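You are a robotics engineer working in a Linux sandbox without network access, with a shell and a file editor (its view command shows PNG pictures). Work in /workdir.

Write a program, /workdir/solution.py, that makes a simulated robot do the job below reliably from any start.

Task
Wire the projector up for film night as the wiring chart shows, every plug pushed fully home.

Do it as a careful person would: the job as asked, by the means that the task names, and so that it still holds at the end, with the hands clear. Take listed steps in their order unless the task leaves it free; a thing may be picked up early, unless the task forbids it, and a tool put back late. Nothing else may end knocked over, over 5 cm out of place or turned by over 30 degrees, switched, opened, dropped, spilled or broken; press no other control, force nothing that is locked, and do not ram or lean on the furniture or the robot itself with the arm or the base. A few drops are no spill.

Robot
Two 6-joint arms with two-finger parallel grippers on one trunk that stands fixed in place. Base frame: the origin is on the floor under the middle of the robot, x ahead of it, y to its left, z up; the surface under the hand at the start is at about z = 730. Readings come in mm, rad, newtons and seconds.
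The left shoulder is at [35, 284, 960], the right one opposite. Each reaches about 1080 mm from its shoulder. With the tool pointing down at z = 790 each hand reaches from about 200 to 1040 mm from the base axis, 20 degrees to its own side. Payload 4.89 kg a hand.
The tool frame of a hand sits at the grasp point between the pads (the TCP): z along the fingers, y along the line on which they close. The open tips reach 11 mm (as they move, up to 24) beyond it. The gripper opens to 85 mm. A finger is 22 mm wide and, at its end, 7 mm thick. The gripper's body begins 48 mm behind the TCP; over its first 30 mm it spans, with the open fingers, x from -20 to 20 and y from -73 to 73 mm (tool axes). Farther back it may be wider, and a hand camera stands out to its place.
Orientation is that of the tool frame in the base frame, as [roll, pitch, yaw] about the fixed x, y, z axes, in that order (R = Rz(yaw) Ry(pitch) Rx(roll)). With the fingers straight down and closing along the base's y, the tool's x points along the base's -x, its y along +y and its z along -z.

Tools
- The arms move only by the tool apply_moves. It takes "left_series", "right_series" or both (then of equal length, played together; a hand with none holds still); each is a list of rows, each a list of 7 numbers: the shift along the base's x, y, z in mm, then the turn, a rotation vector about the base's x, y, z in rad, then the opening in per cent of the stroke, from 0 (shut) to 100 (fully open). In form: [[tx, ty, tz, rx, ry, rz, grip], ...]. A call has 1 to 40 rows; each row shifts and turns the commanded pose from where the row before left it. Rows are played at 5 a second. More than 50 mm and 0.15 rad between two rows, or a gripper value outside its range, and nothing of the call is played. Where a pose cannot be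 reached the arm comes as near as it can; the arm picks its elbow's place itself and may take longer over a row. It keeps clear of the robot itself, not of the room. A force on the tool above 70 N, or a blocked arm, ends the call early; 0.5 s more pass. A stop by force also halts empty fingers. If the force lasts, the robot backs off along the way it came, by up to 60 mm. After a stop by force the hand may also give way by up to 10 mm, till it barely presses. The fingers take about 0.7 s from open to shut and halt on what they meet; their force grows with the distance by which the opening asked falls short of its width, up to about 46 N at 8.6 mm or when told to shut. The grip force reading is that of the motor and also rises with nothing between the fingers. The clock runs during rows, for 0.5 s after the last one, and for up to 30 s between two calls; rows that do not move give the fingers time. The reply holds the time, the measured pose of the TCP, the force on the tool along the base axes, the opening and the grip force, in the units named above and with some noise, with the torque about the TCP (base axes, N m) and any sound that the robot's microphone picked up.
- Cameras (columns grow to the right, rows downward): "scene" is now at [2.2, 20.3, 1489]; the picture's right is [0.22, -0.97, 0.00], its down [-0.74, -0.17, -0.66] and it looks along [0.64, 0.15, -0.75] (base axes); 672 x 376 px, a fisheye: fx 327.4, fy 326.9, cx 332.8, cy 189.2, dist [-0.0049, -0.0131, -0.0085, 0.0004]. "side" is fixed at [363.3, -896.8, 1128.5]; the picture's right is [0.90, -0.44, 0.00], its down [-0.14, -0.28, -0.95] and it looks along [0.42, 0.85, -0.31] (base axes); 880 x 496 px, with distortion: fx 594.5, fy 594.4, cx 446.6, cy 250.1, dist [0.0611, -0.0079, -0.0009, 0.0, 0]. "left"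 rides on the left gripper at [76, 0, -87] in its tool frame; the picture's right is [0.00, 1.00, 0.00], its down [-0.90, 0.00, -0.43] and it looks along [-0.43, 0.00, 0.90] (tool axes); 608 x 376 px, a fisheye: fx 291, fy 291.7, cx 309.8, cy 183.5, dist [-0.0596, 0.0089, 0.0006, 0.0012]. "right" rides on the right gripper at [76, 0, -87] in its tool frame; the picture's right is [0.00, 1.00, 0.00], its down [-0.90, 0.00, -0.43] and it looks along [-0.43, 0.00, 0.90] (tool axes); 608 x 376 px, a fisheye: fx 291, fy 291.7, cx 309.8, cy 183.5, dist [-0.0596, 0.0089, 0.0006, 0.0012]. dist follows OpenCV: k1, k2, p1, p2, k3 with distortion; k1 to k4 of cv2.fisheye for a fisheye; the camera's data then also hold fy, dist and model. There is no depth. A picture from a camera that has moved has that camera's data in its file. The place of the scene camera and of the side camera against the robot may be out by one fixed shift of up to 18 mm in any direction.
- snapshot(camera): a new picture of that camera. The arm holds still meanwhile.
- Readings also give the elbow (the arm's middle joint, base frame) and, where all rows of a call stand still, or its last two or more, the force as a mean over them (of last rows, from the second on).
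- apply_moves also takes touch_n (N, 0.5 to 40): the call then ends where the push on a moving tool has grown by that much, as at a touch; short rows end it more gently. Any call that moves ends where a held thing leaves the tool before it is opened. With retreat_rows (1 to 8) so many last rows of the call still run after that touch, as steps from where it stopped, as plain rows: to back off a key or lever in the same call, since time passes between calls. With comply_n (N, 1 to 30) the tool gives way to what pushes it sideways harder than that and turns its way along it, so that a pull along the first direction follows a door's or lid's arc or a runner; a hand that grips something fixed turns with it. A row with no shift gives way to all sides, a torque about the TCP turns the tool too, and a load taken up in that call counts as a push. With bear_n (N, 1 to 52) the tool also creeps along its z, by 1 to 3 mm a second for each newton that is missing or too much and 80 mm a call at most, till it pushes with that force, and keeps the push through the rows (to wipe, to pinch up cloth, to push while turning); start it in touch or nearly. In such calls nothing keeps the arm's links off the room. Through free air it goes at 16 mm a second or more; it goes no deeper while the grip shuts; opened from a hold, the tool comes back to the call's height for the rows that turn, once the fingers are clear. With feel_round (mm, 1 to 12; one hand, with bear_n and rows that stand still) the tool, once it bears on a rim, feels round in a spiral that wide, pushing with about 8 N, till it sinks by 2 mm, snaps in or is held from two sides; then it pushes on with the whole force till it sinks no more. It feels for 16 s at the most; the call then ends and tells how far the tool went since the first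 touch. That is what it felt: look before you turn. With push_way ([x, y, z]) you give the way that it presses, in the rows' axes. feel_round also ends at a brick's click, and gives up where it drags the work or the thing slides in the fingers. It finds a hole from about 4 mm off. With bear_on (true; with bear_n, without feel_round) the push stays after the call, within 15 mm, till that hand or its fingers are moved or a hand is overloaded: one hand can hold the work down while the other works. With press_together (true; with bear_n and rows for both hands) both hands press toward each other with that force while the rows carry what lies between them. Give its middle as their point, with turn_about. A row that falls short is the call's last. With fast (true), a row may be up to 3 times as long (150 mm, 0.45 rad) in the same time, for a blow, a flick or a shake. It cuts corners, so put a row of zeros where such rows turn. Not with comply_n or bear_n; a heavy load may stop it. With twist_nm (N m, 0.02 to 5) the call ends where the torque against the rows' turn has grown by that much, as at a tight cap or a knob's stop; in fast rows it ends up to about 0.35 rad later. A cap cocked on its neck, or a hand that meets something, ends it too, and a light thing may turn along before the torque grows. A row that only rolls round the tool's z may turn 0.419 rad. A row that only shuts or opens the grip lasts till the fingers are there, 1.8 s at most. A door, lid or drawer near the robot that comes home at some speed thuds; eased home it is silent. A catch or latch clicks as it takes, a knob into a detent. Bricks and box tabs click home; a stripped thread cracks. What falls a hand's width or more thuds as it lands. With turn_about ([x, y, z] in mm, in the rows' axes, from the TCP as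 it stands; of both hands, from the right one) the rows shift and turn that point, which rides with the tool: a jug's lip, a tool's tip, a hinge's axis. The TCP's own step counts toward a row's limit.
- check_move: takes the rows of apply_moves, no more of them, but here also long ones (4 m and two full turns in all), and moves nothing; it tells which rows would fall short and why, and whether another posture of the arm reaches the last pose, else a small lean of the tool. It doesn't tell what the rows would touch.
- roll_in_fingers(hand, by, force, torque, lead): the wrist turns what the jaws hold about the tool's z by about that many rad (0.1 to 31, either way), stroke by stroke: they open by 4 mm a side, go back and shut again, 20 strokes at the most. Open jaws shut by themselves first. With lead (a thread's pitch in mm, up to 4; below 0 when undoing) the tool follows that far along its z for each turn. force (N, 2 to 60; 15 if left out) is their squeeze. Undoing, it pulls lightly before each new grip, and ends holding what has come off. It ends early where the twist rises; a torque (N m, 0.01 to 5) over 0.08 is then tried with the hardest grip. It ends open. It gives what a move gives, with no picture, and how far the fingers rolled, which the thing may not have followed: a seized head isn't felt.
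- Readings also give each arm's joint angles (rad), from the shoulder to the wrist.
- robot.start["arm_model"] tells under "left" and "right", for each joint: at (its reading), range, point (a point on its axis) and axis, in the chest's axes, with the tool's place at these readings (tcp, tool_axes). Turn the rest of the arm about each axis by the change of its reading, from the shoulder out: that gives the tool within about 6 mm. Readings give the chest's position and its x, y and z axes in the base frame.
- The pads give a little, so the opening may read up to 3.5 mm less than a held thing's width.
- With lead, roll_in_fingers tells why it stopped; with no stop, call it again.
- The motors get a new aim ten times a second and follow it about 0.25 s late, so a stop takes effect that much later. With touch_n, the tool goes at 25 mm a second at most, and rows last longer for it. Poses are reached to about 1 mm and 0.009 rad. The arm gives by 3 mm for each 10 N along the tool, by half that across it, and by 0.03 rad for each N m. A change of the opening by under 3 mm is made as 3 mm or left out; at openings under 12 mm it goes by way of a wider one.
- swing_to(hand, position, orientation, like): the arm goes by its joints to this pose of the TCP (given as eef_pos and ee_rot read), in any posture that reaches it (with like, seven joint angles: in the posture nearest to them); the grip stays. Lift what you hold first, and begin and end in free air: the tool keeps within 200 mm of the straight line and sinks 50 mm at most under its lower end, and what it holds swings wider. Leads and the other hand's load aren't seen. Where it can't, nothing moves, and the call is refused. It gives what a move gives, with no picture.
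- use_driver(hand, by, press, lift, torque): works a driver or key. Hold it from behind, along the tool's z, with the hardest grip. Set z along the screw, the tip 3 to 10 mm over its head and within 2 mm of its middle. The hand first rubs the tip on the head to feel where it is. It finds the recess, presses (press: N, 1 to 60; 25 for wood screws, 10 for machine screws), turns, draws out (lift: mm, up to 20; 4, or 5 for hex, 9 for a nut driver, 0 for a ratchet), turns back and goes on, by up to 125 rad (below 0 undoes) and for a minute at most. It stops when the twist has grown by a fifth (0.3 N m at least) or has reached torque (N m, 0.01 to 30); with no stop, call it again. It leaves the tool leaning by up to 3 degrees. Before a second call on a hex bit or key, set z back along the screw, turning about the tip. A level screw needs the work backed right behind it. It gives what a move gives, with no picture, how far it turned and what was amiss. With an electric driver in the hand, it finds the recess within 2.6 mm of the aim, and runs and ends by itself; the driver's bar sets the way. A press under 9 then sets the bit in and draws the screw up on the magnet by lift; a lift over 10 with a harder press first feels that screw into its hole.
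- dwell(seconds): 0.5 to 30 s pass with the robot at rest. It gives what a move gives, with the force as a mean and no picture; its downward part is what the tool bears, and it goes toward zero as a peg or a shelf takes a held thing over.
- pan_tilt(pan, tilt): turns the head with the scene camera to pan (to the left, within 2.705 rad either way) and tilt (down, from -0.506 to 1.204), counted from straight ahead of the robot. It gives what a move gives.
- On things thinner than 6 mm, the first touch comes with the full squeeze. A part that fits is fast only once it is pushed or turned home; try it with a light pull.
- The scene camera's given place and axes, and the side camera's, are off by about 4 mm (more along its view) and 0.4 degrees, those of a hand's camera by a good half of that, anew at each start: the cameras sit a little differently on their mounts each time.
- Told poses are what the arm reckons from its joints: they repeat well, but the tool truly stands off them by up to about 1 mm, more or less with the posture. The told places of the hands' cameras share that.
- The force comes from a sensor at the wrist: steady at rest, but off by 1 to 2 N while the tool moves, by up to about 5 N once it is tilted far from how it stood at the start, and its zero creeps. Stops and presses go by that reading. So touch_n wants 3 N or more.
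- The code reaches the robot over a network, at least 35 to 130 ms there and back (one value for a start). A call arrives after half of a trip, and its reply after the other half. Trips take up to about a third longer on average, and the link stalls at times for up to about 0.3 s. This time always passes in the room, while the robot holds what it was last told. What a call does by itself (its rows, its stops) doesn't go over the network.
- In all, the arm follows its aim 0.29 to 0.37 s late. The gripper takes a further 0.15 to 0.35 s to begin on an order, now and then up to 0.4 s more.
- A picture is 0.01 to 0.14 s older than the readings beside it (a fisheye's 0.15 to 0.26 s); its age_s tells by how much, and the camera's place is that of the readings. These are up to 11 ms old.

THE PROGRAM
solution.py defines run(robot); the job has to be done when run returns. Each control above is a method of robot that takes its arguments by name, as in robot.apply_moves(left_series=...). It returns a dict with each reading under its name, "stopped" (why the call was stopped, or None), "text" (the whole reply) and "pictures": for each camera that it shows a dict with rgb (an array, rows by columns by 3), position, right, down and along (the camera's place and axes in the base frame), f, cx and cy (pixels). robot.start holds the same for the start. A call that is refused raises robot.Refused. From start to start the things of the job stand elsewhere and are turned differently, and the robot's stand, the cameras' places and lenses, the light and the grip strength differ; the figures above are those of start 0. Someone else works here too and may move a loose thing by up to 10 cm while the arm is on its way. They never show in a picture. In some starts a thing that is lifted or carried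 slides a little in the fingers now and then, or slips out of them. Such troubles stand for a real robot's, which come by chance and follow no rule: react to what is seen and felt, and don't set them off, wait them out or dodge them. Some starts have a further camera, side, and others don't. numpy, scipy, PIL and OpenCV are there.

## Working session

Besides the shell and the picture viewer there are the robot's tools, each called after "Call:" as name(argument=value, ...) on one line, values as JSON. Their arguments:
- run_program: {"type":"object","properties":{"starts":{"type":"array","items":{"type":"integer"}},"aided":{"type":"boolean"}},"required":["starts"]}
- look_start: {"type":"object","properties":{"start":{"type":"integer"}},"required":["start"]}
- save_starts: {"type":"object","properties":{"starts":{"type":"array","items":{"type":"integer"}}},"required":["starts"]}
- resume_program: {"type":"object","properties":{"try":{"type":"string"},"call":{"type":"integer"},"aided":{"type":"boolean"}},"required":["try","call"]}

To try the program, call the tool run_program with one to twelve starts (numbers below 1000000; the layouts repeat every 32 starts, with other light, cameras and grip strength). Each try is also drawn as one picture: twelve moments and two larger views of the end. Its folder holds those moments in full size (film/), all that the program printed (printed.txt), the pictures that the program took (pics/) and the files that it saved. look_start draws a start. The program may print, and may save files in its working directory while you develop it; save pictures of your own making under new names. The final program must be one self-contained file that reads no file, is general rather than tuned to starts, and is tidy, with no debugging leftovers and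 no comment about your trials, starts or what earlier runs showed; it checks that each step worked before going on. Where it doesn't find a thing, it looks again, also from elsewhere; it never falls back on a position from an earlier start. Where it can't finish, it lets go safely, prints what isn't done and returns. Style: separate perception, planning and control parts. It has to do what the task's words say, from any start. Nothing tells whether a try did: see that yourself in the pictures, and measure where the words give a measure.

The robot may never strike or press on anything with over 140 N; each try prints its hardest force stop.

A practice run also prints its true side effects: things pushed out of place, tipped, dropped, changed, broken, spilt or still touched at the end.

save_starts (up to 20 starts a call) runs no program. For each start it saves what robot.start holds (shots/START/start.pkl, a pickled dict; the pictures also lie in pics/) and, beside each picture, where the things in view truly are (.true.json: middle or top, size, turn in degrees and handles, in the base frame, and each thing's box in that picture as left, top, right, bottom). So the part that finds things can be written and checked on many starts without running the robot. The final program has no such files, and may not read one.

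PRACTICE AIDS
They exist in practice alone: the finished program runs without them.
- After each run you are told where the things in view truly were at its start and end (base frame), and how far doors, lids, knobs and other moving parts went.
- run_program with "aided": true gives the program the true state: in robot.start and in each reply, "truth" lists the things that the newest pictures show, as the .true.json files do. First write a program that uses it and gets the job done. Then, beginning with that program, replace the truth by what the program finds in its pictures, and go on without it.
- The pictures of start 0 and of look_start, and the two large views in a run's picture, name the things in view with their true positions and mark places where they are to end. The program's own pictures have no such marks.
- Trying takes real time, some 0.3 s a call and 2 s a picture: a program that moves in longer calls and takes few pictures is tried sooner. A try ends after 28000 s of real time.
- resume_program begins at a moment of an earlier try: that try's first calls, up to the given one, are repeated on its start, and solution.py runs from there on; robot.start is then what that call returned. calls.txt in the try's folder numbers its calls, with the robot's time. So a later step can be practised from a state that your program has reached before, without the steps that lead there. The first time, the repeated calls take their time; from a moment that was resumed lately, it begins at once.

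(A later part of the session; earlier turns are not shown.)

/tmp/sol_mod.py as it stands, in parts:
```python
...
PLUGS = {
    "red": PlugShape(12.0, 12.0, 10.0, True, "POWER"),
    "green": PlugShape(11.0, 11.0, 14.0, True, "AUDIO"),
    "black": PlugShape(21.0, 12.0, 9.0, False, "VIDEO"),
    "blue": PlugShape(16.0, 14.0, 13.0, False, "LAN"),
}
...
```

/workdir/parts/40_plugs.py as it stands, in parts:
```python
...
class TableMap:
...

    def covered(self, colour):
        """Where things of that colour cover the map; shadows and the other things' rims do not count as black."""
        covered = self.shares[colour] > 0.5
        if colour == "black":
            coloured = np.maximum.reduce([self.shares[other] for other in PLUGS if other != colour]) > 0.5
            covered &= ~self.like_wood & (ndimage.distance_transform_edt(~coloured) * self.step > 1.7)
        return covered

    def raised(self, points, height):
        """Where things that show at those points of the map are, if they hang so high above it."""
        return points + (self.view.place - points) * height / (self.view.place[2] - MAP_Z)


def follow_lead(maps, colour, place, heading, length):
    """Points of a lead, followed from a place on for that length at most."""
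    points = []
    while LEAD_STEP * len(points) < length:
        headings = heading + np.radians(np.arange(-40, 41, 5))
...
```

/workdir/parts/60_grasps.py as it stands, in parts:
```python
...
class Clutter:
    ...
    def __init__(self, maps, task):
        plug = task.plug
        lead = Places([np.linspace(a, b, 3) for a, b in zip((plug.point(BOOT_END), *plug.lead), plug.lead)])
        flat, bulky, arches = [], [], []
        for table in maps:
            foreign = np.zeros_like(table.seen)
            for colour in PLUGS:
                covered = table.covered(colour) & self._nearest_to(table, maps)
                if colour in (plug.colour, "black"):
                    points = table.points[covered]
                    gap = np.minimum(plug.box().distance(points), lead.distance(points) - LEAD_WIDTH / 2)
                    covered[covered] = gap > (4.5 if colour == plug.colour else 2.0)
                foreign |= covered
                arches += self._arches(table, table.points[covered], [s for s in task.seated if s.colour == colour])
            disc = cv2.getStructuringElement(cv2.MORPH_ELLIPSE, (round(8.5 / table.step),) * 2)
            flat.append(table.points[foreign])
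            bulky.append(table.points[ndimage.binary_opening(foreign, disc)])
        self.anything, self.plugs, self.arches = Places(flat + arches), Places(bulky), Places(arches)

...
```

```bash
cd /workdir; cat parts/78_scout.py parts/80_job.py; cat dev/build.sh dev/harness.py dev/ev.sh; cat /tmp/t23.py /tmp/t24.py
```

```text
# =============================================================================
# Looking: takes the cameras to where they see what the job needs to know
# =============================================================================

class Scout:

    def __init__(self, body, bench, mover):
        self.body, self.bench, self.mover = body, bench, mover
        self.maps, self.mistaken = [], []

    def look_from(self, poses):
        """A view from each of the given hands' poses, or from as near to it as the hand gets."""
        for hand in poses:
            hand.asked_opening = FULL_OPENING
        self.mover.bring({hand: self.mover.within_reach(hand, pose) for hand, pose in poses.items()})
        return [hand.look() for hand in poses]

    def look_in_pair(self, left_pose, right_pose):
        return self.look_from(dict(zip(self.body.hands, (left_pose, right_pose))))

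    def hands_by_nearness(self, place):
        return sorted(self.body.hands, key=lambda hand: -hand.side * place[1])

    # ---- the devices and the chart

    def find_devices(self, names):
        faces, views = self.bench.faces, []
        taken = {name: faces[name].taken if name in faces else frozenset() for name in names}
        for x, stations in ((730, ((280, -150), (80, -370))), (640, ((380, -50), (180, -480))),
                            (690, ((330, -260), (0, -560)))):
            for left_y, right_y in stations:
                views += self.look_in_pair(facing_ahead(x, left_y, 925, 42), facing_ahead(x, right_y, 925, 42))
            found = find_faces(views, taken)
            log('FOUND', list(found.values()))  # DEV
            faces.update(found)
            if len(found) == len(names):
                return views
        raise Setback("the " + " and the ".join(sorted(set(names) - set(found))) + " cannot be found")

    def calibrate(self, hand):
        """Finds how the hand's camera sits on its mount, from views of the projector's front."""
        face, views = self.bench.faces["PROJECTOR"], []
        for heading, lean, distance, above in ((0, 45, 230, 0), (-38, 35, 230, -3), (-38, 5, 230, 0), (0, 0, 210, 0),
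                                               (38, 5, 230, 0), (38, 35, 230, -3), (0, 30, 170, 8), (0, 15, 230, -15)):
            views += self.look_from({hand: viewpoint(face.point(-50 * hand.side, 10), face.heading + np.radians(heading),
                                                     np.radians(lean), distance, np.radians(above))})
        fitted, mount = fit_face(views, face, with_mount=True)
        if fitted is None or fitted.score < 0.72:
            raise Setback("the projector is not where it was seen")
        log(hand.name, fitted, mount[:3], np.degrees(mount[3:]))  # DEV
        hand.mount, self.bench.faces["PROJECTOR"] = mount, fitted

    def read_wiring(self):
        behind_projector = self.bench.faces["PROJECTOR"].middle + np.array([290.0, 0.0, 180.0])
        for aside, distance in ((-45, 380), (-45, 440), (120, 420), (-220, 420)):
            centre = behind_projector + np.array([0.0, aside, 0.0])
            for hand in self.hands_by_nearness(centre):
                view, = self.look_from({hand: viewpoint(centre, 0.0, np.radians(62), distance, np.radians(-11))})
                sockets = read_chart(view, centre)
                if sockets:
                    return sockets
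        raise Setback("the wiring chart cannot be read")

    def get_bearings(self):
        """Finds the devices, calibrates the cameras on them and reads the chart."""
        views = self.find_devices(list(DEVICES))
        for number, hand in enumerate(self.body.hands):
            self.calibrate(hand)
            for view in views[number::2]:
                view.set_mount(hand.mount)
        for name, face in self.bench.faces.items():
            if name != "PROJECTOR":
                self.bench.faces[name] = fit_face(views, face)[0] or face
        self.bench.sockets = self.read_wiring()

    def follow_devices(self, views):
        """Keeps up with the devices that stand loose."""
        loose = [name for name, shape in DEVICES.items() if not shape.plinth]
        for name in loose:
            face = self.bench.faces[name]
            fitted, _ = fit_face(views, face)
            log('  refit', name, fitted and (fitted.middle - face.middle, round(np.degrees(fitted.heading - face.heading), 1), round(fitted.score, 2)))  # DEV
            if fitted is None or fitted.score < 0.65:
                self.find_devices(loose)
                return
            if np.linalg.norm((fitted.middle - face.middle)[:2]) > 5:
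                self.bench.faces[name] = fitted

    def measure_socket(self, hand, socket, load):
        """Measures a socket's device with the hand that holds the plug, looking past its fingers."""
        face, seat, views = self.bench.faces[socket.device], self.bench.seat(socket), []
        side = np.sign((hand.place - seat.middle) @ rightward(face.heading)) or 1.0
        for aside, up in ((35, 82), (-35, 82), (-50, 105), (50, 105)):
            place = seat.point(-60) + up * UP + side * aside * rightward(face.heading)
            pose = self.mover.within_reach(hand, Pose(place, face.heading, np.radians(41)))
            self.mover.carry(hand, *self.mover.path(hand, pose, load))
            views.append(hand.look())
            fitted = fit_face(views, face)[0] if len(views) > 1 else None
            if len(views) > 1: log('  socket', fitted and (fitted.middle, fitted.middle - face.middle, round(np.degrees(fitted.heading), 1), round(fitted.score, 2)))  # DEV
            if fitted and fitted.score > 0.65:
                self.bench.faces[socket.device] = fitted
                return
        raise Setback("the socket is not where it was seen")

    # ---- the plugs

    def table_map(self, view, centre, radius, step):
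        return TableMap(view, list(self.bench.faces.values()), self.bench.seated_plugs(), centre, radius, step)

    def wide_maps(self, views):
        return [self.table_map(view, np.array([780.0, view.place[1]]), 310, 1.25) for view in views]

    def check_seats(self):
        for socket in filter(self.bench.is_done, self.bench.sockets):
            shown = [table.shows_seated(self.bench.seat(socket)) for table in self.maps]
            log('  shown', socket, shown)  # DEV
            if max((value for value in shown if value is not None), default=1.0) < 0.4:
                print(f"The {socket.colour} plug has come out of {socket.device} {socket.label}.")
                self.bench.mark(socket, False)

    def plugs_in_sight(self, colour):
        plugs = [plug for table in self.maps for plug in table.plugs(colour)
                 if not any(plug.is_near(other, 25) for other in self.mistaken)]
        return distinct(plugs)[:len(self.bench.to_do(colour))]

    def hidden_plugs(self, colour, in_sight):
        """Stand-ins for the plugs that do not show, at the lead's ends that no other plug accounts for."""
        missing = len(self.bench.to_do(colour)) - len(in_sight)
        known = in_sight + self.bench.seated_plugs()
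        ends = lead_ends(self.maps, colour) if missing else []
        return [end for end in ends if not any(end.is_near(plug, 90) for plug in known)][:missing]

    def survey(self):
        """Looks over the table and checks the seated plugs; gives the loose ones."""
        y = self.bench.faces["PROJECTOR"].middle[1]
        left, middle, right = (facing_ahead(685, y + aside, 957, 10) for aside in (345, 0, -360))
        views = self.look_in_pair(left, right) + self.look_from({self.hands_by_nearness(middle.place)[0]: middle})
        log('VIEWS')  # DEV
        self.follow_devices(views)
        self.maps = self.wide_maps(views)
        self.check_seats()
        plugs = {colour: self.plugs_in_sight(colour) for colour in PLUGS if self.bench.to_do(colour)}
        if sum(map(len, plugs.values())) < len(self.bench.to_do()):
            for left_y, right_y in ((460, -180), (170, -540)):
                self.maps += self.wide_maps(self.look_in_pair(facing_ahead(760, y + left_y, 940, -5),
                                                              facing_ahead(760, y + right_y, 940, -5)))
            for colour in plugs:
                in_sight = self.plugs_in_sight(colour)
                plugs[colour] = in_sight + self.hidden_plugs(colour, in_sight)
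        log('survey', [(p.colour, p.middle[:2], round(np.degrees(p.heading)), round(p.score, 2)) for ps in plugs.values() for p in ps])  # DEV
        return [plug for of_colour in plugs.values() for plug in of_colour]

    def look_closely(self, hand, plug):
        """Measures a plug and its surroundings from right above; gives the plug and the map."""
        target = plug.middle if plug.score else plug.lead[len(plug.lead) // 3]
        view, = self.look_from({hand: viewpoint(target, 0.0, np.radians(-5), 205, np.radians(-13.5))})
        table = self.table_map(view, target, 240, 0.8)
        near = [seen for seen in table.plugs(plug.colour) if seen.score > 0.6 and seen.is_near(plug, 35)]
        if not plug.score:
            near += sorted(lead_ends([table], plug.colour), key=lambda end: np.linalg.norm(end.middle - plug.middle))
        log('  close', [(p.middle[:2], round(np.degrees(p.heading)), round(p.score, 2), len(p.lead)) for p in near], true_plug(self, plug))  # DEV
        if not near:
            self.mistaken.append(plug)
            raise Setback("the plug is not where it was seen")
        return near[0], table


# =============================================================================
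# The job
# =============================================================================

class Job:

    MOST_STEPS = 45

    def __init__(self, robot):
        self.body, self.bench = Body(robot), Bench()
        self.hands = {hand.name: hand for hand in self.body.hands}
        self.reaches = {name: Reach(robot.start, name) for name in HANDS}
        self.mover = Mover(self.body, self.bench, self.reaches)
        self.scout = Scout(self.body, self.bench, self.mover)

    @property
    def planner(self):
        return GraspPlanner(self.reaches, self.bench.boxes())

    def choose(self, plugs):
        for task in self.bench.order(plugs):
            grasp = self.planner.best_grasp(task, Clutter(self.scout.maps, task))
            if grasp:
                log('CHOSEN', task.socket, task.plug.middle[:2], 'CLEAR' if task.keep_out else '', '' if task.plug.score else 'HIDDEN')  # DEV
                return task, grasp
        raise Setback("no loose plug is in sight and in reach")

    def settle_grasp(self, task, grasp):
        """Measures the plug with the hand that is to take it; gives the grasp as planned anew."""
        for _ in range(2):
            hand = self.hands[grasp.hand]
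            task.plug, table = self.scout.look_closely(hand, task.plug)
            grasp = self.planner.best_grasp(task, Clutter([table], task), hand.name)
            if grasp is None:
                task.tries["out of reach"] += 1
                raise Setback("the plug cannot be reached")
            log('  grasp', grasp.hand, grasp.style[0], grasp.back, round(np.degrees(wrapped(grasp.pose.heading - task.plug.heading))), round(np.degrees(grasp.pose.lean)), round(grasp.cost, 1))  # DEV
            if grasp.hand == hand.name:
                break
        return grasp

    def plug_in(self, hand, task):
        plug, lean = task.plug, pose_of(hand.place, hand.axes).lean
        held = hand.axes.T @ (plug.middle - hand.place) * [1, 0, 1]
        load = [held + hand.axes.T @ ahead(plug.heading) * along for along in (0, HALF_BODY + plug.shape.pin)]
        self.mover.lift(hand, plug, Mover.CARRY_Z)
        self.scout.measure_socket(hand, task.socket, load)
        insertion = Insertion(hand, held, lean, self.bench.seat(task.socket))
        self.mover.carry(hand, insertion.pose(-35, up=25), insertion.pose(-18))
        hand.look()  # DEV
        try:
            insertion.run()
        except Setback:
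            if hand.holds:
                hand.go(insertion.pose(-45), step=4, touch_n=Mover.SNAG_FORCE + 4)
            raise
        log('  RESULT', task.socket, hand.name, round(insertion.depth, 1), self.body.sounds)  # DEV
        self.bench.mark(task.socket, True)

    def shift(self, hand, task, grasp):
        rest = self.planner.resting_pose(task, grasp, Clutter(self.scout.maps, task))
        log('  rest', rest.place, round(np.degrees(rest.heading)))  # DEV
        self.mover.lift(hand, task.plug, hand.place[2] + min(40 + grasp.back / 2, 100))
        self.mover.lay_down(hand, rest)

    def handle(self, task, grasp):
        """Takes a plug, and plugs it in or lays it down in a better place."""
        hand = self.hands[grasp.hand]
        task.tries[grasp.style] += 1
        self.scout.mistaken.clear()
        try:
            full_hold = self.mover.take(hand, grasp)
            hand.look()  # DEV
            if full_hold and grasp.for_plugging:
                self.plug_in(hand, task)
            else:
                self.shift(hand, task, grasp)
        except Setback:
            if hand.holds:
                self.mover.put_back(hand, grasp.pose)
            raise
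        finally:
            self.mover.let_go(hand)
            hand.look()  # DEV

    def step(self):
        """Does the next thing; tells whether a look over the table has shown the job done."""
        if not self.bench.sockets:
            self.scout.get_bearings()
        plugs = self.scout.survey()
        if not self.bench.to_do():
            return True
        task, grasp = self.choose(plugs)
        self.handle(task, self.settle_grasp(task, grasp))
        return False

    def run(self):
        setbacks = []
        for _ in range(self.MOST_STEPS):
            try:
                if self.step():
                    break
                setbacks.clear()
            except Setback as setback:
                log('  SETBACK', setback)  # DEV
                setbacks.append(str(setback))
                if setbacks.count(str(setback)) > 7:
                    break
        self.body.go({hand: self.mover.path(hand, self.mover.parking(hand)) for hand in self.body.hands})
        if self.bench.sockets and not self.bench.to_do():
            print("Done: every plug has snapped home and is seen in its socket.")
        else:
            print("Not done:", "; ".join(map(str, self.bench.to_do())) or "all of the wiring", *setbacks[-1:], sep="\n  ")
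        print(_ + 1, 'steps')  # DEV


def run(robot):
    Job(robot).run()
#!/bin/bash
# dev build: with harness; "final": without the DEV lines
cd /workdir
if [ "$1" = final ]; then cat parts/*.py | grep -v '# DEV' > solution.py
else cat parts/*.py $1 dev/harness.py > solution.py; fi
python -m py_compile solution.py && wc -l solution.py

# ---- development harness
import pickle as _pk, time as _time
_LOG=open('log.txt','w')
def log(*a): print(*a,file=_LOG,flush=True)
np.set_printoptions(suppress=True,precision=2,linewidth=200)
_VIEWS=[]
class _Spy:
    def __init__(s,r): s._r=r; s.start=r.start; s.Refused=r.Refused; s.n=0; s.truth=r.start.get('truth')
    def __getattr__(s,name):
        def call(**kw):
            s.n+=1
            r=getattr(s._r,name)(**kw)
            s.truth=r.get('truth',s.truth)
            if name=='apply_moves':
                for h in HANDS:
                    if h+'_series' in kw:
                        extra=[l[:110] for l in r['text'].split('\n') if not l.startswith(('left','right','clock','chest','head'))]
                        p=pose_of(np.array(r[h+'_eef_pos']),Rotation.from_euler('xyz',r[h+'_ee_rot']).as_matrix())
                        log(f"#{s.n} t{r['clock']} {h[0]} n{len(kw[h+'_series'])}",r[h+'_eef_pos'],'h%.1f l%.1f'%(np.degrees(p.heading),np.degrees(p.lean)),'F',r[h+'_contact_force'],'w',r[h+'_grip_width'],{k:v for k,v in kw.items() if 'series' not in k and k not in('push_way','turn_about')} or '',extra or '')
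            elif name=='snapshot': log(f'#{s.n} snap',kw['camera'],'view',len(_VIEWS))
            return r
        return call
_look=Hand.look
def _look2(self):
    pic=self.body.robot.snapshot(camera=self.name)["pictures"][self.name]
    k=len(_VIEWS); _VIEWS.append(1)
    d={a:b for a,b in pic.items() if a!='rgb'}
    _pk.dump(dict(pic=d,png=cv2.imencode('.png',pic['rgb'])[1],opening=self.opening,mount=self.mount,hand=self.name,place=self.place,axes=self.axes,truth=self.body.robot.truth),open(f'v{k:03d}.pkl','wb'))
    return View(pic,self.opening,self.mount)
Hand.look=_look2
_run=run
def run(robot):
    _run(_Spy(robot))
def true_plug(job,plug):
    out=[]
    for t in job.body.robot.truth or []:
        if t['name']==plug.colour+' plug':
            h=np.radians(t['yaw']+90); m=np.array(t['centre'])-ahead(h)*(max(t['size'])/2-25)
            if np.linalg.norm(m-plug.middle)<60: out.append(('TRUE',m,round(np.degrees(wrapped(h))),t['tilt']))
    return out
#!/bin/bash
# compact event list of a run
grep -E 'CHOSEN|SETBACK|RESULT|  rest|gripped|SNAG|HOOKED|FOUND|pop|thud|above 70|too high|blocked' /workdir/runs/$1/log.txt | sed -E 's/np.float(64|32)//g; s/array//g; s/0\.2617993877991494/15/g; s/0\.4363323129985824/25/g; s/[(),]//g; s/ lead into//; s/(gripped [0-9.]+).*/\1/; s/RESULT.*/OK/; s/FOUND.*/FOUND/; s/straight (left|right)//; s/([0-9])\.[0-9]+ /\1 /g; s/\.[0-9]*( *)\]/]/g; s/ +/ /g' | tr -d "'" | cut -c1-${2:-130} | tr '\n' ' ' | sed -E 's/CHOSEN/\n/g; s/ +/ /g'; echo
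import sys,time; sys.path.insert(0,'/workdir/dev')
from lib import *
import sol_mod; sol_mod.log=lambda *a:None
class Fake: pass
ims=[]
for a in sys.argv[1:]:
    run,_,sel=a.partition(':'); st=pickle.load(open(f"/workdir/shots/{int(run.split('start')[1])%32}/start.pkl",'rb'))
    for i in map(int,sel.split(',')):
        b,maps,k=bench_at(run,i); sc=Scout(None,b,None); sc.maps=maps; t=time.time()
        plugs=[]
        for c in PLUGS:
            if b.to_do(c): ps=sc.plugs_in_sight(c); plugs+=ps+sc.hidden_plugs(c,ps)
        P=GraspPlanner({n:Reach(st,n) for n in HANDS},b.boxes()); O=b.order(plugs); t1=time.time()
        print(a,i,[(x.socket.colour,x.socket.device[:4],round(x.plug.score,2),'C' if x.keep_out else '') for x in O])
        for task in O[:2]:
            cl=Clutter(maps,task); g=P.best_grasp(task,cl); r=g and P.resting_pose(task,g,cl)
            ims.append(draw_plan(maps,task,cl,g,r,text=f"{run[4:]} {i} {task.socket.colour} "+(f"{g.style[0]} {g.back} c{g.cost:.1f}" if g else 'none')))
        print('   t',round(t1-t,1),round(time.time()-t1,1))
sheet(ims,3)
import sys,time; sys.path.insert(0,'/workdir/dev')
from lib import *
import sol_mod; sol_mod.log=lambda *a:None
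ims=[]
def closes(run):
    out=[];n=-1
    for l in open(f'/workdir/runs/{run}/log.txt'):
        if l.startswith('#') and ' snap ' in l: k=int(l.split()[-1])
        elif l.startswith('VIEWS'): n+=1
        elif l.startswith('CHOSEN'): col=l.split()[1]
        elif l.startswith('  close [(array'):
            m=re.search(r'array\(\[([^\]]*)',l); out.append((n,k,col,[float(x) for x in m[1].split(',')]))
    return out
for a in sys.argv[1:]:
    run,_,sel=a.partition(':'); C=closes(run)
    for i in map(int,sel.split(',')):
        n,k,col,xy=[c for c in C if c[0]==i][0]
        b,_,_=bench_at(run,i); v=view(run,k)
        M=TableMap(v,list(b.faces.values()),b.seated_plugs(),np.array(xy),60,0.8)
        rgb=v.sample(v.rgb,M.points)[0]; tone=rgb/M.wood
        t=tone.max(-1); h=(tone[...,2]-tone[...,0])
        a1=bgr(rgb); a2=cv2.applyColorMap(bgr(255*np.clip(t,0,1)),cv2.COLORMAP_TURBO); a3=a1.copy(); a3[M.shares['black']>.5]=(255,0,255); a3[M.covered('black')]=(255,255,255)
        im=np.hstack([cv2.resize(x[::-1,::-1],(220,220),interpolation=cv2.INTER_NEAREST) for x in(a1,a2,a3)]); cv2.putText(im,f'{run[4:]} {i}',(3,12),0,0.42,(0,0,0),1); ims.append(im)
sheet(ims,2)
```

```bash
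cd /workdir; python - <<'E'
import re
p='parts/40_plugs.py'; s=open(p).read()
old=s[s.index('    def covered(self, colour):'):s.index('    def raised(self')]
new='''    def covered(self, colour):
        """Where things of that colour cover the map; the other things' rims and shadows do not count as black."""
        covered = self.shares[colour] > 0.5
        if colour == "black":
            coloured = np.maximum.reduce([self.shares[other] for other in PLUGS if other != colour]) > 0.5
            to_coloured, to_any_plug = (ndimage.distance_transform_edt(~mask) * self.step
                                        for mask in (coloured, self.bulky(coloured | covered)))
            shadow = self.like_wood & ((to_coloured < 5) | (to_any_plug < 8))
            covered &= ~shadow & (to_coloured > 1.7)
        return covered

    def bulky(self, mask):
        """The parts of a mask that are too thick for a lead."""
        disc = cv2.getStructuringElement(cv2.MORPH_ELLIPSE, (round(8.5 / self.step),) * 2)
        return ndimage.binary_opening(mask, disc)

'''
s=s.replace(old,new); open(p,'w').write(s)
p='parts/60_grasps.py'; s=open(p).read()
s=s.replace('''            disc = cv2.getStructuringElement(cv2.MORPH_ELLIPSE, (round(8.5 / table.step),) * 2)
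''','').replace('ndimage.binary_opening(foreign, disc)','table.bulky(foreign)')
open(p,'w').write(s)
E
cat dev/lib.py | head -70; dev/build.sh; python /tmp/t23.py 010_start31:0,1,2 010_start2:0 010_start5:0 010_start13:0
```

```text
import glob, json, cv2, numpy as np, sys, os, pickle
src=''.join(open(f).read() for f in sorted(glob.glob('/workdir/parts/*.py')))
open('/tmp/sol_mod.py','w').write(src)
sys.path.insert(0,'/tmp'); sys.path.insert(0,'/workdir/dev')
from sol_mod import *
from mont import mont
np.set_printoptions(suppress=True,precision=2,linewidth=170)
def load(f,opening=85,mount=np.zeros(6)):
    f=f[:-4] if f.endswith('.png') else f
    d=json.load(open(f+'.json')); d['rgb']=cv2.imread(f+'.png')[:,:,::-1]
    return View(d,opening,mount)
def view(run,k,mount=None):
    d=pickle.load(open(glob.glob(f'/workdir/runs/{run}*/v{k:03d}.pkl')[0] if not os.path.isdir(f'/workdir/runs/{run}') else f'/workdir/runs/{run}/v{k:03d}.pkl','rb'))
    pic=dict(d['pic'],rgb=cv2.imdecode(d['png'],1))
    v=View(pic,d['opening'],d['mount'] if mount is None else mount); v.d=d
    return v
def bgr(a): return np.clip(a,0,255).astype(np.uint8)[...,::-1] if a.ndim==3 else np.clip(a,0,255).astype(np.uint8)
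import re
def faces_of(run):
    F={}
    for l in open(f'/workdir/runs/{run}/log.txt'):
        m=re.search(r"name='([A-Z ]+)', middle=array\(\[([^\]]*)\]\), heading=np.float64\(([^)]*)\)",l)
        if m: F[m[1]]=Face(m[1],np.array([float(x) for x in m[2].split(',')]),float(m[3]))
    return F
def true_plugs(truth):
    out=[]
    for t in truth or []:
        if t['name'].endswith(' plug'):
            h=np.radians(t['yaw']+90); out.append(Plug(t['name'].split()[0],np.array(t['centre'])-ahead(h)*(max(t['size'])/2-25),wrapped(h)))
    return out
def draw_map(M,plugs=(),scale=1.5,shares=False):
    im=bgr(M.view.sample(M.view.rgb,M.points)[0]).copy()
    if shares:
        S=M.shares; im=bgr(255*np.dstack([S['red']+S['black'],S['green']+S['black'],S['blue']+S['black']])).copy()
    im[~M.seen]=(im[~M.seen]*0.5+np.array([60,0,60])).astype(np.uint8)
    im=cv2.resize(im,None,fx=scale,fy=scale,interpolation=cv2.INTER_LINEAR)
    px=lambda p: tuple(int(round((a+.5)*scale-.5)) for a in ((p[:2]-M.low)/M.step)[::-1])
    for p in plugs:
        cv2.arrowedLine(im,px(p.middle),px(p.point(25)),(0,255,255),1,cv2.LINE_AA,tipLength=.3)
        for q in p.lead: cv2.circle(im,px(q),1,(255,255,0),-1)
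    im=im[::-1,::-1].copy()
    for p in plugs:
        x,y=px(p.middle); cv2.putText(im,f'{p.score:.2f}',(im.shape[1]-x-12,im.shape[0]-y-14),0,0.4,(255,0,255),1)
    return im

def survey_views(run):
    """For each survey: its three view numbers and the event lines before it."""
    L=open(f'/workdir/runs/{run}/log.txt').read().split('\n'); out=[]; ks=[]; ev=[]
    for l in L:
        if l.startswith('#') and ' snap ' in l and 'view' in l: ks.append(int(l.split()[-1]))
        elif l.startswith(('CHOSEN','  RESULT','  SETBACK','  rest')): ev.append(l)
        elif l.startswith('VIEWS'): out.append((ks[-3:],ev)); ev=[]
    return out
def panorama(run,ks,step=2.0,text=''):
    V=[view(run,k) for k in ks]; mid=np.mean([v.place[1] for v in V])
    pts=grid(np.array([765,mid-25,733.]),np.array([0,-1.,0]),np.array([-1.,0,0]),1160,380,step)
    best=np.full(pts.shape[:2],1e9); im=np.zeros(pts.shape,np.float32)
    for v in V:
        rgb,seen=v.sample(v.rgb,pts); rgb*=150/np.median(rgb[seen]); d=abs(pts[...,1]-v.place[1])+1e3*~seen
        im[d<best]=rgb[d<best]; best=np.minimum(best,d)
    im=bgr(im).copy(); cv2.putText(im,text,(3,im.shape[0]-4),0,0.4,(0,255,255),1); return im
def sheet(ims,cols,path='/workdir/view/a.png'):
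    ims=list(ims)+[ims[0]*0]*(-len(ims)%cols)
    cv2.imwrite(path,np.vstack([np.hstack(ims[i:i+cols]) for i in range(0,len(ims),cols)]))

WIRING=[Socket("POWER SUPPLY","POWER","red"),Socket("PROJECTOR","POWER","red"),Socket("LOUDSPEAKER","AUDIO","green"),Socket("PROJECTOR","AUDIO","green"),
        Socket("MEDIA PLAYER","VIDEO","black"),Socket("PROJECTOR","VIDEO 2","black"),Socket("MODEM","LAN","blue"),Socket("MEDIA PLAYER","LAN","blue")]
def bench_at(run,index):
    """Bench and survey maps at the index-th survey."""
    b=Bench(); b.sockets=WIRING; n=-1; ks=[]; dev=None
1864 solution.py
010_start31:0,1,2 0 [('red', 'POWE', np.float32(0.91), ''), ('blue', 'MEDI', np.float32(0.74), 'C'), ('black', 'MEDI', np.float32(0.77), ''), ('red', 'POWE', np.float32(0.91), 'C'), ('green', 'LOUD', np.float32(0.74), ''), ('blue', 'MEDI', np.float32(0.74), ''), ('red', 'PROJ', np.float32(0.9), ''), ('black', 'PROJ', np.float32(0.82), ''), ('green', 'PROJ', np.float32(0.85), ''), ('blue', 'MODE', np.float32(0.82), '')]
   t 0.6 0.3
010_start31:0,1,2 1 [('red', 'POWE', np.float32(0.91), ''), ('blue', 'MEDI', np.float32(0.74), 'C'), ('black', 'MEDI', np.float32(0.76), ''), ('red', 'POWE', np.float32(0.91), 'C'), ('green', 'LOUD', np.float32(0.76), ''), ('blue', 'MEDI', np.float32(0.74), ''), ('red', 'PROJ', np.float32(0.91), ''), ('black', 'PROJ', np.float32(0.76), ''), ('green', 'PROJ', np.float32(0.86), ''), ('blue', 'MODE', np.float32(0.82), '')]
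   t 0.4 0.3
010_start31:0,1,2 2 [('black', 'MEDI', np.float32(0.76), ''), ('red', 'POWE', np.float32(0.93), ''), ('red', 'POWE', np.float32(0.93), 'C'), ('green', 'LOUD', np.float32(0.76), ''), ('blue', 'MODE', np.float32(0.67), ''), ('red', 'PROJ', np.float32(0.89), ''), ('green', 'PROJ', np.float32(0.9), ''), ('blue', 'MODE', np.float32(0.67), 'C'), ('black', 'PROJ', np.float32(0.76), '')]
   t 0.4 0.3
010_start2:0 0 [('black', 'MEDI', np.float32(0.83), ''), ('blue', 'MEDI', np.float32(0.96), ''), ('green', 'LOUD', np.float32(0.81), 'C'), ('red', 'POWE', np.float32(0.94), ''), ('green', 'LOUD', np.float32(0.81), ''), ('red', 'PROJ', np.float32(0.96), ''), ('green', 'PROJ', np.float32(0.85), ''), ('black', 'PROJ', np.float32(0.86), ''), ('black', 'MEDI', np.float32(0.83), 'C'), ('blue', 'MODE', np.float32(0.82), '')]
   t 0.7 0.3
010_start5:0 0 [('red', 'POWE', np.float32(0.96), ''), ('black', 'MEDI', np.float32(0.85), ''), ('black', 'MEDI', np.float32(0.85), 'C'), ('blue', 'MEDI', np.float32(0.96), ''), ('red', 'POWE', np.float32(0.96), 'C'), ('green', 'LOUD', np.float32(0.57), ''), ('red', 'PROJ', np.float32(0.87), ''), ('black', 'PROJ', np.float32(0.78), ''), ('green', 'PROJ', np.float32(0.77), ''), ('blue', 'MODE', np.float32(0.87), '')]
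   t 0.7 0.3
010_start13:0 0 [('black', 'MEDI', np.float32(0.84), ''), ('red', 'POWE', np.float32(0.94), ''), ('black', 'MEDI', np.float32(0.84), 'C'), ('blue', 'MEDI', np.float32(0.91), ''), ('green', 'LOUD', np.float32(0.96), ''), ('red', 'PROJ', np.float32(0.89), ''), ('green', 'PROJ', np.float32(0.86), ''), ('black', 'PROJ', np.float32(0.85), ''), ('blue', 'MODE', np.float32(0.91), '')]
   t 0.7 0.4
```

View /workdir/view/a.png

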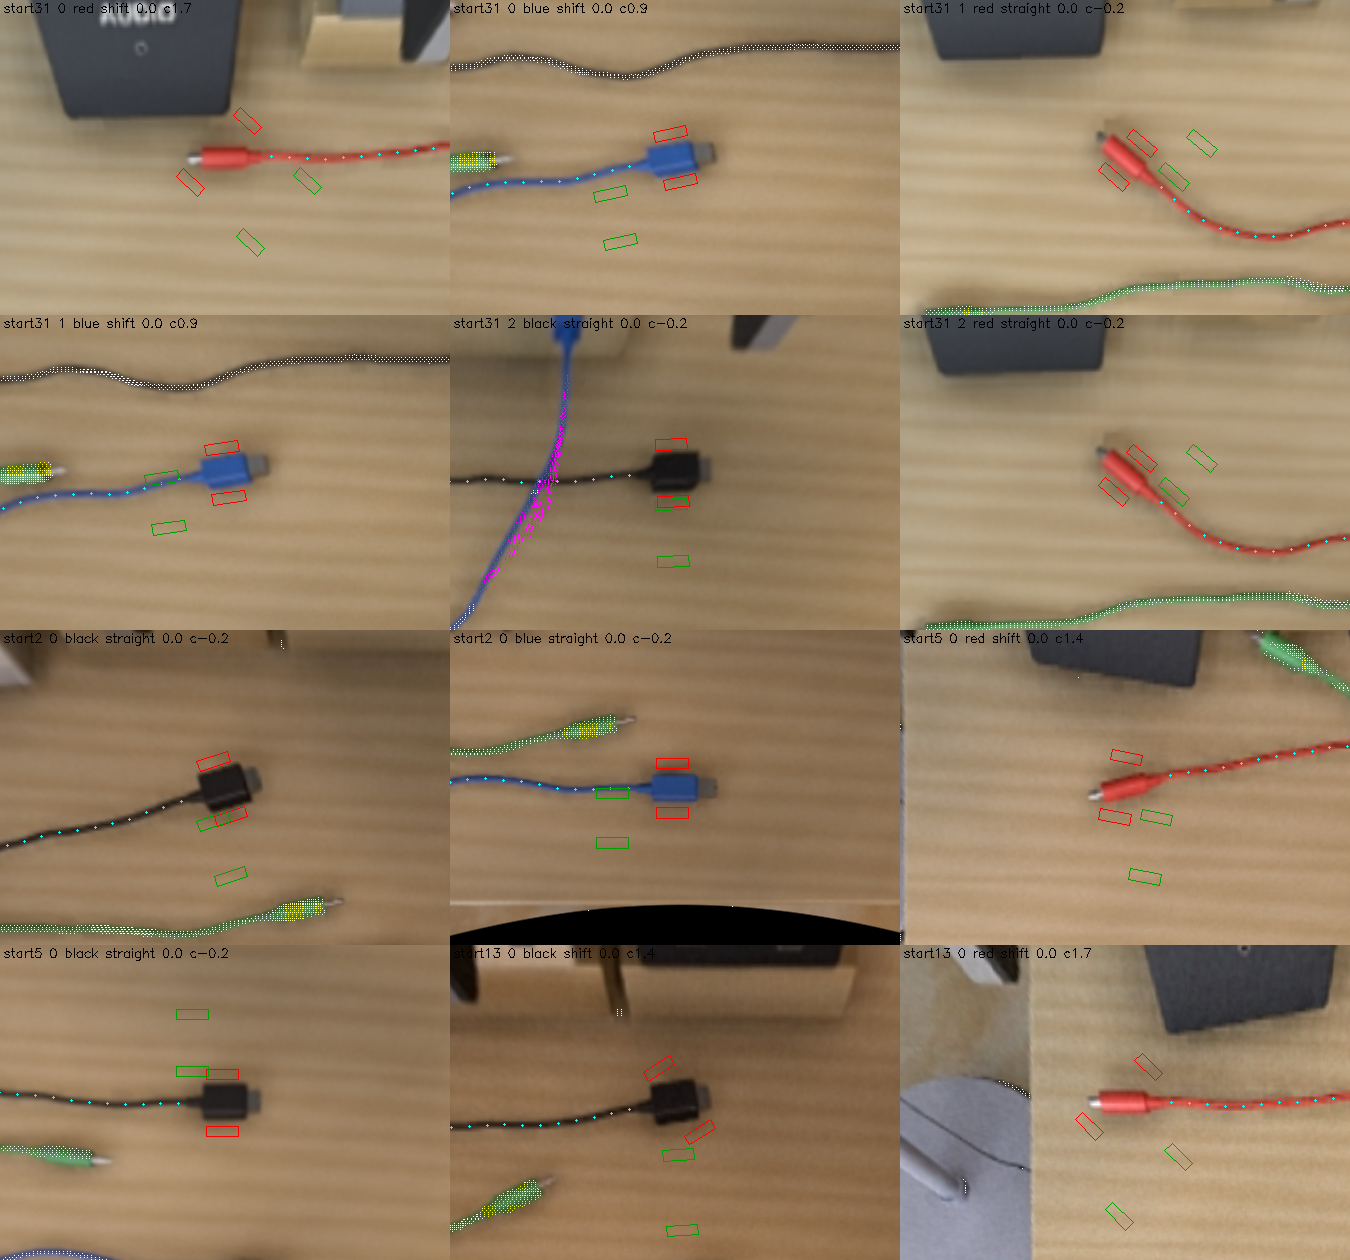

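Call:
run_program(starts=[1,2,5,6,13,21], aided=true)

```text
start 1: the program ran to its end; ended at 1139 s after 604 calls; force stops 0; side effects: none; picture: runs/011_start1/film.png
truly, at the start (base frame, mm): red lead middle [806.0, 66.0, 733.0]; red plug middle [797.0, 269.0, 736.0], turned -7.0 degrees; red plug middle [832.0, -134.0, 736.0], turned -178.0 degrees; green lead middle [675.0, -4.0, 733.0]; green plug middle [656.0, 267.0, 735.0], turned 3.0 degrees; green plug middle [688.0, -276.0, 735.0], turned -177.0 degrees; black lead middle [796.0, -104.0, 734.0]; black plug middle [844.0, 135.0, 736.0], turned -10.0 degrees; black plug middle [744.0, -343.0, 736.0], turned 169.0 degrees; blue lead middle [649.0, -214.0, 733.0]; blue plug middle [634.0, -8.0, 737.0], turned 4.0 degrees; blue plug middle [660.0, -420.0, 737.0], turned -176.0 degrees
truly, at the end (base frame, mm): red lead middle [759.0, 92.0, 758.0]; red plug middle [863.0, 155.0, 782.0], turned -91.0 degrees; red plug middle [864.0, 32.0, 782.0], turned -89.0 degrees; green lead middle [742.0, 125.0, 752.0]; green plug middle [851.0, 301.0, 782.0], turned -80.0 degrees; green plug middle [867.0, -26.0, 782.0], turned -90.0 degrees; black lead middle [751.0, -272.0, 755.0]; black plug middle [865.0, -146.0, 782.0], turned -89.0 degrees; black plug middle [864.0, -397.0, 781.0], turned -90.0 degrees; blue lead middle [765.0, -351.0, 761.0]; blue plug middle [865.0, -249.0, 782.0], turned -90.0 degrees; blue plug middle [865.0, -453.0, 782.0], turned -90.0 degrees
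Done: every plug has snapped home and is seen in its socket.
14 steps

start 2: the program ran to its end; ended at 968 s after 506 calls; force stops 0; side effects: none; picture: runs/011_start2/film.png
truly, at the start (base frame, mm): red lead middle [765.0, 127.0, 733.0]; red plug middle [747.0, 331.0, 736.0], turned 4.0 degrees; red plug middle [779.0, -78.0, 736.0], turned -176.0 degrees; green lead middle [719.0, -97.0, 733.0]; green plug middle [756.0, 170.0, 735.0], turned -5.0 degrees; green plug middle [709.0, -364.0, 735.0], turned -168.0 degrees; black lead middle [719.0, -78.0, 733.0]; black plug middle [648.0, 156.0, 736.0], turned 17.0 degrees; black plug middle [788.0, -311.0, 736.0], turned -164.0 degrees; blue lead middle [670.0, -211.0, 733.0]; blue plug middle [669.0, -5.0, 737.0], turned 0.0 degrees; blue plug middle [667.0, -418.0, 737.0], turned 180.0 degrees
truly, at the end (base frame, mm): red lead middle [745.0, 92.0, 761.0]; red plug middle [864.0, 155.0, 782.0], turned -90.0 degrees; red plug middle [832.0, 20.0, 781.0], turned -80.0 degrees; green lead middle [735.0, 125.0, 756.0]; green plug middle [853.0, 300.0, 782.0], turned -90.0 degrees; green plug middle [843.0, -37.0, 782.0], turned -80.0 degrees; black lead middle [746.0, -286.0, 754.0]; black plug middle [861.0, -157.0, 781.0], turned -77.0 degrees; black plug middle [864.0, -397.0, 781.0], turned -90.0 degrees; blue lead middle [766.0, -351.0, 762.0]; blue plug middle [866.0, -249.0, 782.0], turned -90.0 degrees; blue plug middle [865.0, -453.0, 782.0], turned -91.0 degrees
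Done: every plug has snapped home and is seen in its socket.
11 steps

start 5: the program ran to its end; ended at 1344 s after 666 calls; force stops 0; side effects: none; picture: runs/011_start5/film.png
truly, at the start (base frame, mm): red lead middle [799.0, 97.0, 733.0]; red plug middle [775.0, 300.0, 736.0], turned 14.0 degrees; red plug middle [810.0, -107.0, 736.0], turned -175.0 degrees; green lead middle [764.0, -55.0, 733.0]; green plug middle [866.0, 196.0, 735.0], turned -30.0 degrees; green plug middle [706.0, -319.0, 735.0], turned 173.0 degrees; black lead middle [745.0, -175.0, 734.0]; black plug middle [743.0, 70.0, 736.0], turned -3.0 degrees; black plug middle [741.0, -419.0, 736.0], turned -180.0 degrees; blue lead middle [644.0, -235.0, 733.0]; blue plug middle [660.0, -30.0, 737.0], turned -5.0 degrees; blue plug middle [624.0, -441.0, 737.0], turned 175.0 degrees; loudspeaker middle [927.0, 294.0, 806.0], turned -100.0 degrees
truly, at the end (base frame, mm): red lead middle [756.0, 101.0, 762.0]; red plug middle [864.0, 155.0, 782.0], turned -91.0 degrees; red plug middle [859.0, 38.0, 782.0], turned -87.0 degrees; green lead middle [740.0, 136.0, 754.0]; green plug middle [836.0, 310.0, 782.0], turned 80.0 degrees; green plug middle [863.0, -19.0, 782.0], turned 92.0 degrees; black lead middle [751.0, -271.0, 755.0]; black plug middle [864.0, -139.0, 781.0], turned -89.0 degrees; black plug middle [864.0, -397.0, 781.0], turned -91.0 degrees; blue lead middle [766.0, -349.0, 761.0]; blue plug middle [866.0, -249.0, 782.0], turned -90.0 degrees; blue plug middle [865.0, -452.0, 782.0], turned -92.0 degrees
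Done: every plug has snapped home and is seen in its socket.
18 steps

start 6: the program ran to its end; ended at 1039 s after 521 calls; force stops 0; side effects: none; picture: runs/011_start6/film.png
truly, at the start (base frame, mm): red lead middle [777.0, 50.0, 733.0]; red plug middle [734.0, 251.0, 736.0], turned 13.0 degrees; red plug middle [816.0, -151.0, 736.0], turned -168.0 degrees; green lead middle [679.0, 17.0, 733.0]; green plug middle [665.0, 288.0, 735.0], turned 2.0 degrees; green plug middle [689.0, -255.0, 735.0], turned -178.0 degrees; black lead middle [754.0, -78.0, 734.0]; black plug middle [773.0, 165.0, 736.0], turned -4.0 degrees; black plug middle [737.0, -322.0, 736.0], turned 178.0 degrees; blue lead middle [715.0, -290.0, 733.0]; blue plug middle [725.0, -84.0, 737.0], turned -3.0 degrees; blue plug middle [701.0, -496.0, 737.0], turned 177.0 degrees
truly, at the end (base frame, mm): red lead middle [749.0, 97.0, 759.0]; red plug middle [864.0, 155.0, 782.0], turned -91.0 degrees; red plug middle [848.0, 28.0, 781.0], turned -91.0 degrees; green lead middle [738.0, 133.0, 755.0]; green plug middle [866.0, 293.0, 782.0], turned -88.0 degrees; green plug middle [849.0, -30.0, 782.0], turned -91.0 degrees; black lead middle [739.0, -275.0, 754.0]; black plug middle [842.0, -150.0, 782.0], turned -89.0 degrees; black plug middle [863.0, -397.0, 781.0], turned -89.0 degrees; blue lead middle [766.0, -352.0, 762.0]; blue plug middle [866.0, -249.0, 782.0], turned -89.0 degrees; blue plug middle [866.0, -453.0, 782.0], turned -90.0 degrees
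Done: every plug has snapped home and is seen in its socket.
12 steps

start 13: the program ran to its end; ended at 1174 s after 614 calls; force stops 0; side effects: none; picture: runs/011_start13/film.png
truly, at the start (base frame, mm): red lead middle [810.0, 228.0, 733.0]; red plug middle [809.0, 433.0, 736.0], turned 0.0 degrees; red plug middle [807.0, 23.0, 736.0], turned 180.0 degrees; green lead middle [716.0, 27.0, 733.0]; green plug middle [677.0, 291.0, 735.0], turned -157.0 degrees; green plug middle [761.0, -231.0, 735.0], turned 26.0 degrees; black lead middle [797.0, -91.0, 733.0]; black plug middle [740.0, 143.0, 736.0], turned 25.0 degrees; black plug middle [823.0, -333.0, 736.0], turned -171.0 degrees; blue lead middle [678.0, -144.0, 733.0]; blue plug middle [654.0, 61.0, 737.0], turned 6.0 degrees; blue plug middle [699.0, -350.0, 737.0], turned -174.0 degrees; loudspeaker middle [940.0, 366.0, 806.0], turned -80.0 degrees
truly, at the end (base frame, mm): red lead middle [744.0, 151.0, 763.0]; red plug middle [864.0, 205.0, 782.0], turned -91.0 degrees; red plug middle [832.0, 79.0, 781.0], turned -73.0 degrees; green lead middle [732.0, 172.0, 753.0]; green plug middle [848.0, 349.0, 782.0], turned 100.0 degrees; green plug middle [843.0, 22.0, 782.0], turned 99.0 degrees; black lead middle [748.0, -230.0, 753.0]; black plug middle [861.0, -98.0, 781.0], turned -77.0 degrees; black plug middle [864.0, -347.0, 781.0], turned -90.0 degrees; blue lead middle [766.0, -301.0, 762.0]; blue plug middle [866.0, -199.0, 782.0], turned -90.0 degrees; blue plug middle [866.0, -403.0, 782.0], turned -90.0 degrees
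Done: every plug has snapped home and is seen in its socket.
14 steps

start 21: the program ran to its end; ended at 1045 s after 539 calls; force stops 0; side effects: none; picture: runs/011_start21/film.png
truly, at the start (base frame, mm): red lead middle [809.0, -13.0, 733.0]; red plug middle [799.0, 192.0, 736.0], turned 2.0 degrees; red plug middle [815.0, -218.0, 736.0], turned -178.0 degrees; green lead middle [733.0, -174.0, 733.0]; green plug middle [757.0, 97.0, 735.0], turned -7.0 degrees; green plug middle [680.0, -441.0, 735.0], turned 171.0 degrees; black lead middle [704.0, -215.0, 734.0]; black plug middle [656.0, 21.0, 736.0], turned 14.0 degrees; black plug middle [775.0, -446.0, 736.0], turned -160.0 degrees; blue lead middle [731.0, -410.0, 733.0]; blue plug middle [667.0, -215.0, 737.0], turned 14.0 degrees; blue plug middle [791.0, -608.0, 737.0], turned -162.0 degrees; loudspeaker middle [934.0, 193.0, 806.0], turned -76.0 degrees
truly, at the end (base frame, mm): red lead middle [758.0, -9.0, 761.0]; red plug middle [864.0, 55.0, 781.0], turned -91.0 degrees; red plug middle [865.0, -70.0, 782.0], turned -88.0 degrees; green lead middle [741.0, 16.0, 752.0]; green plug middle [860.0, 180.0, 782.0], turned -80.0 degrees; green plug middle [866.0, -127.0, 782.0], turned -90.0 degrees; black lead middle [750.0, -373.0, 755.0]; black plug middle [864.0, -248.0, 782.0], turned -89.0 degrees; black plug middle [864.0, -497.0, 781.0], turned -91.0 degrees; blue lead middle [767.0, -452.0, 758.0]; blue plug middle [866.0, -350.0, 782.0], turned -88.0 degrees; blue plug middle [866.0, -553.0, 782.0], turned -90.0 degrees
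Done: every plug has snapped home and is seen in its socket.
12 steps
```

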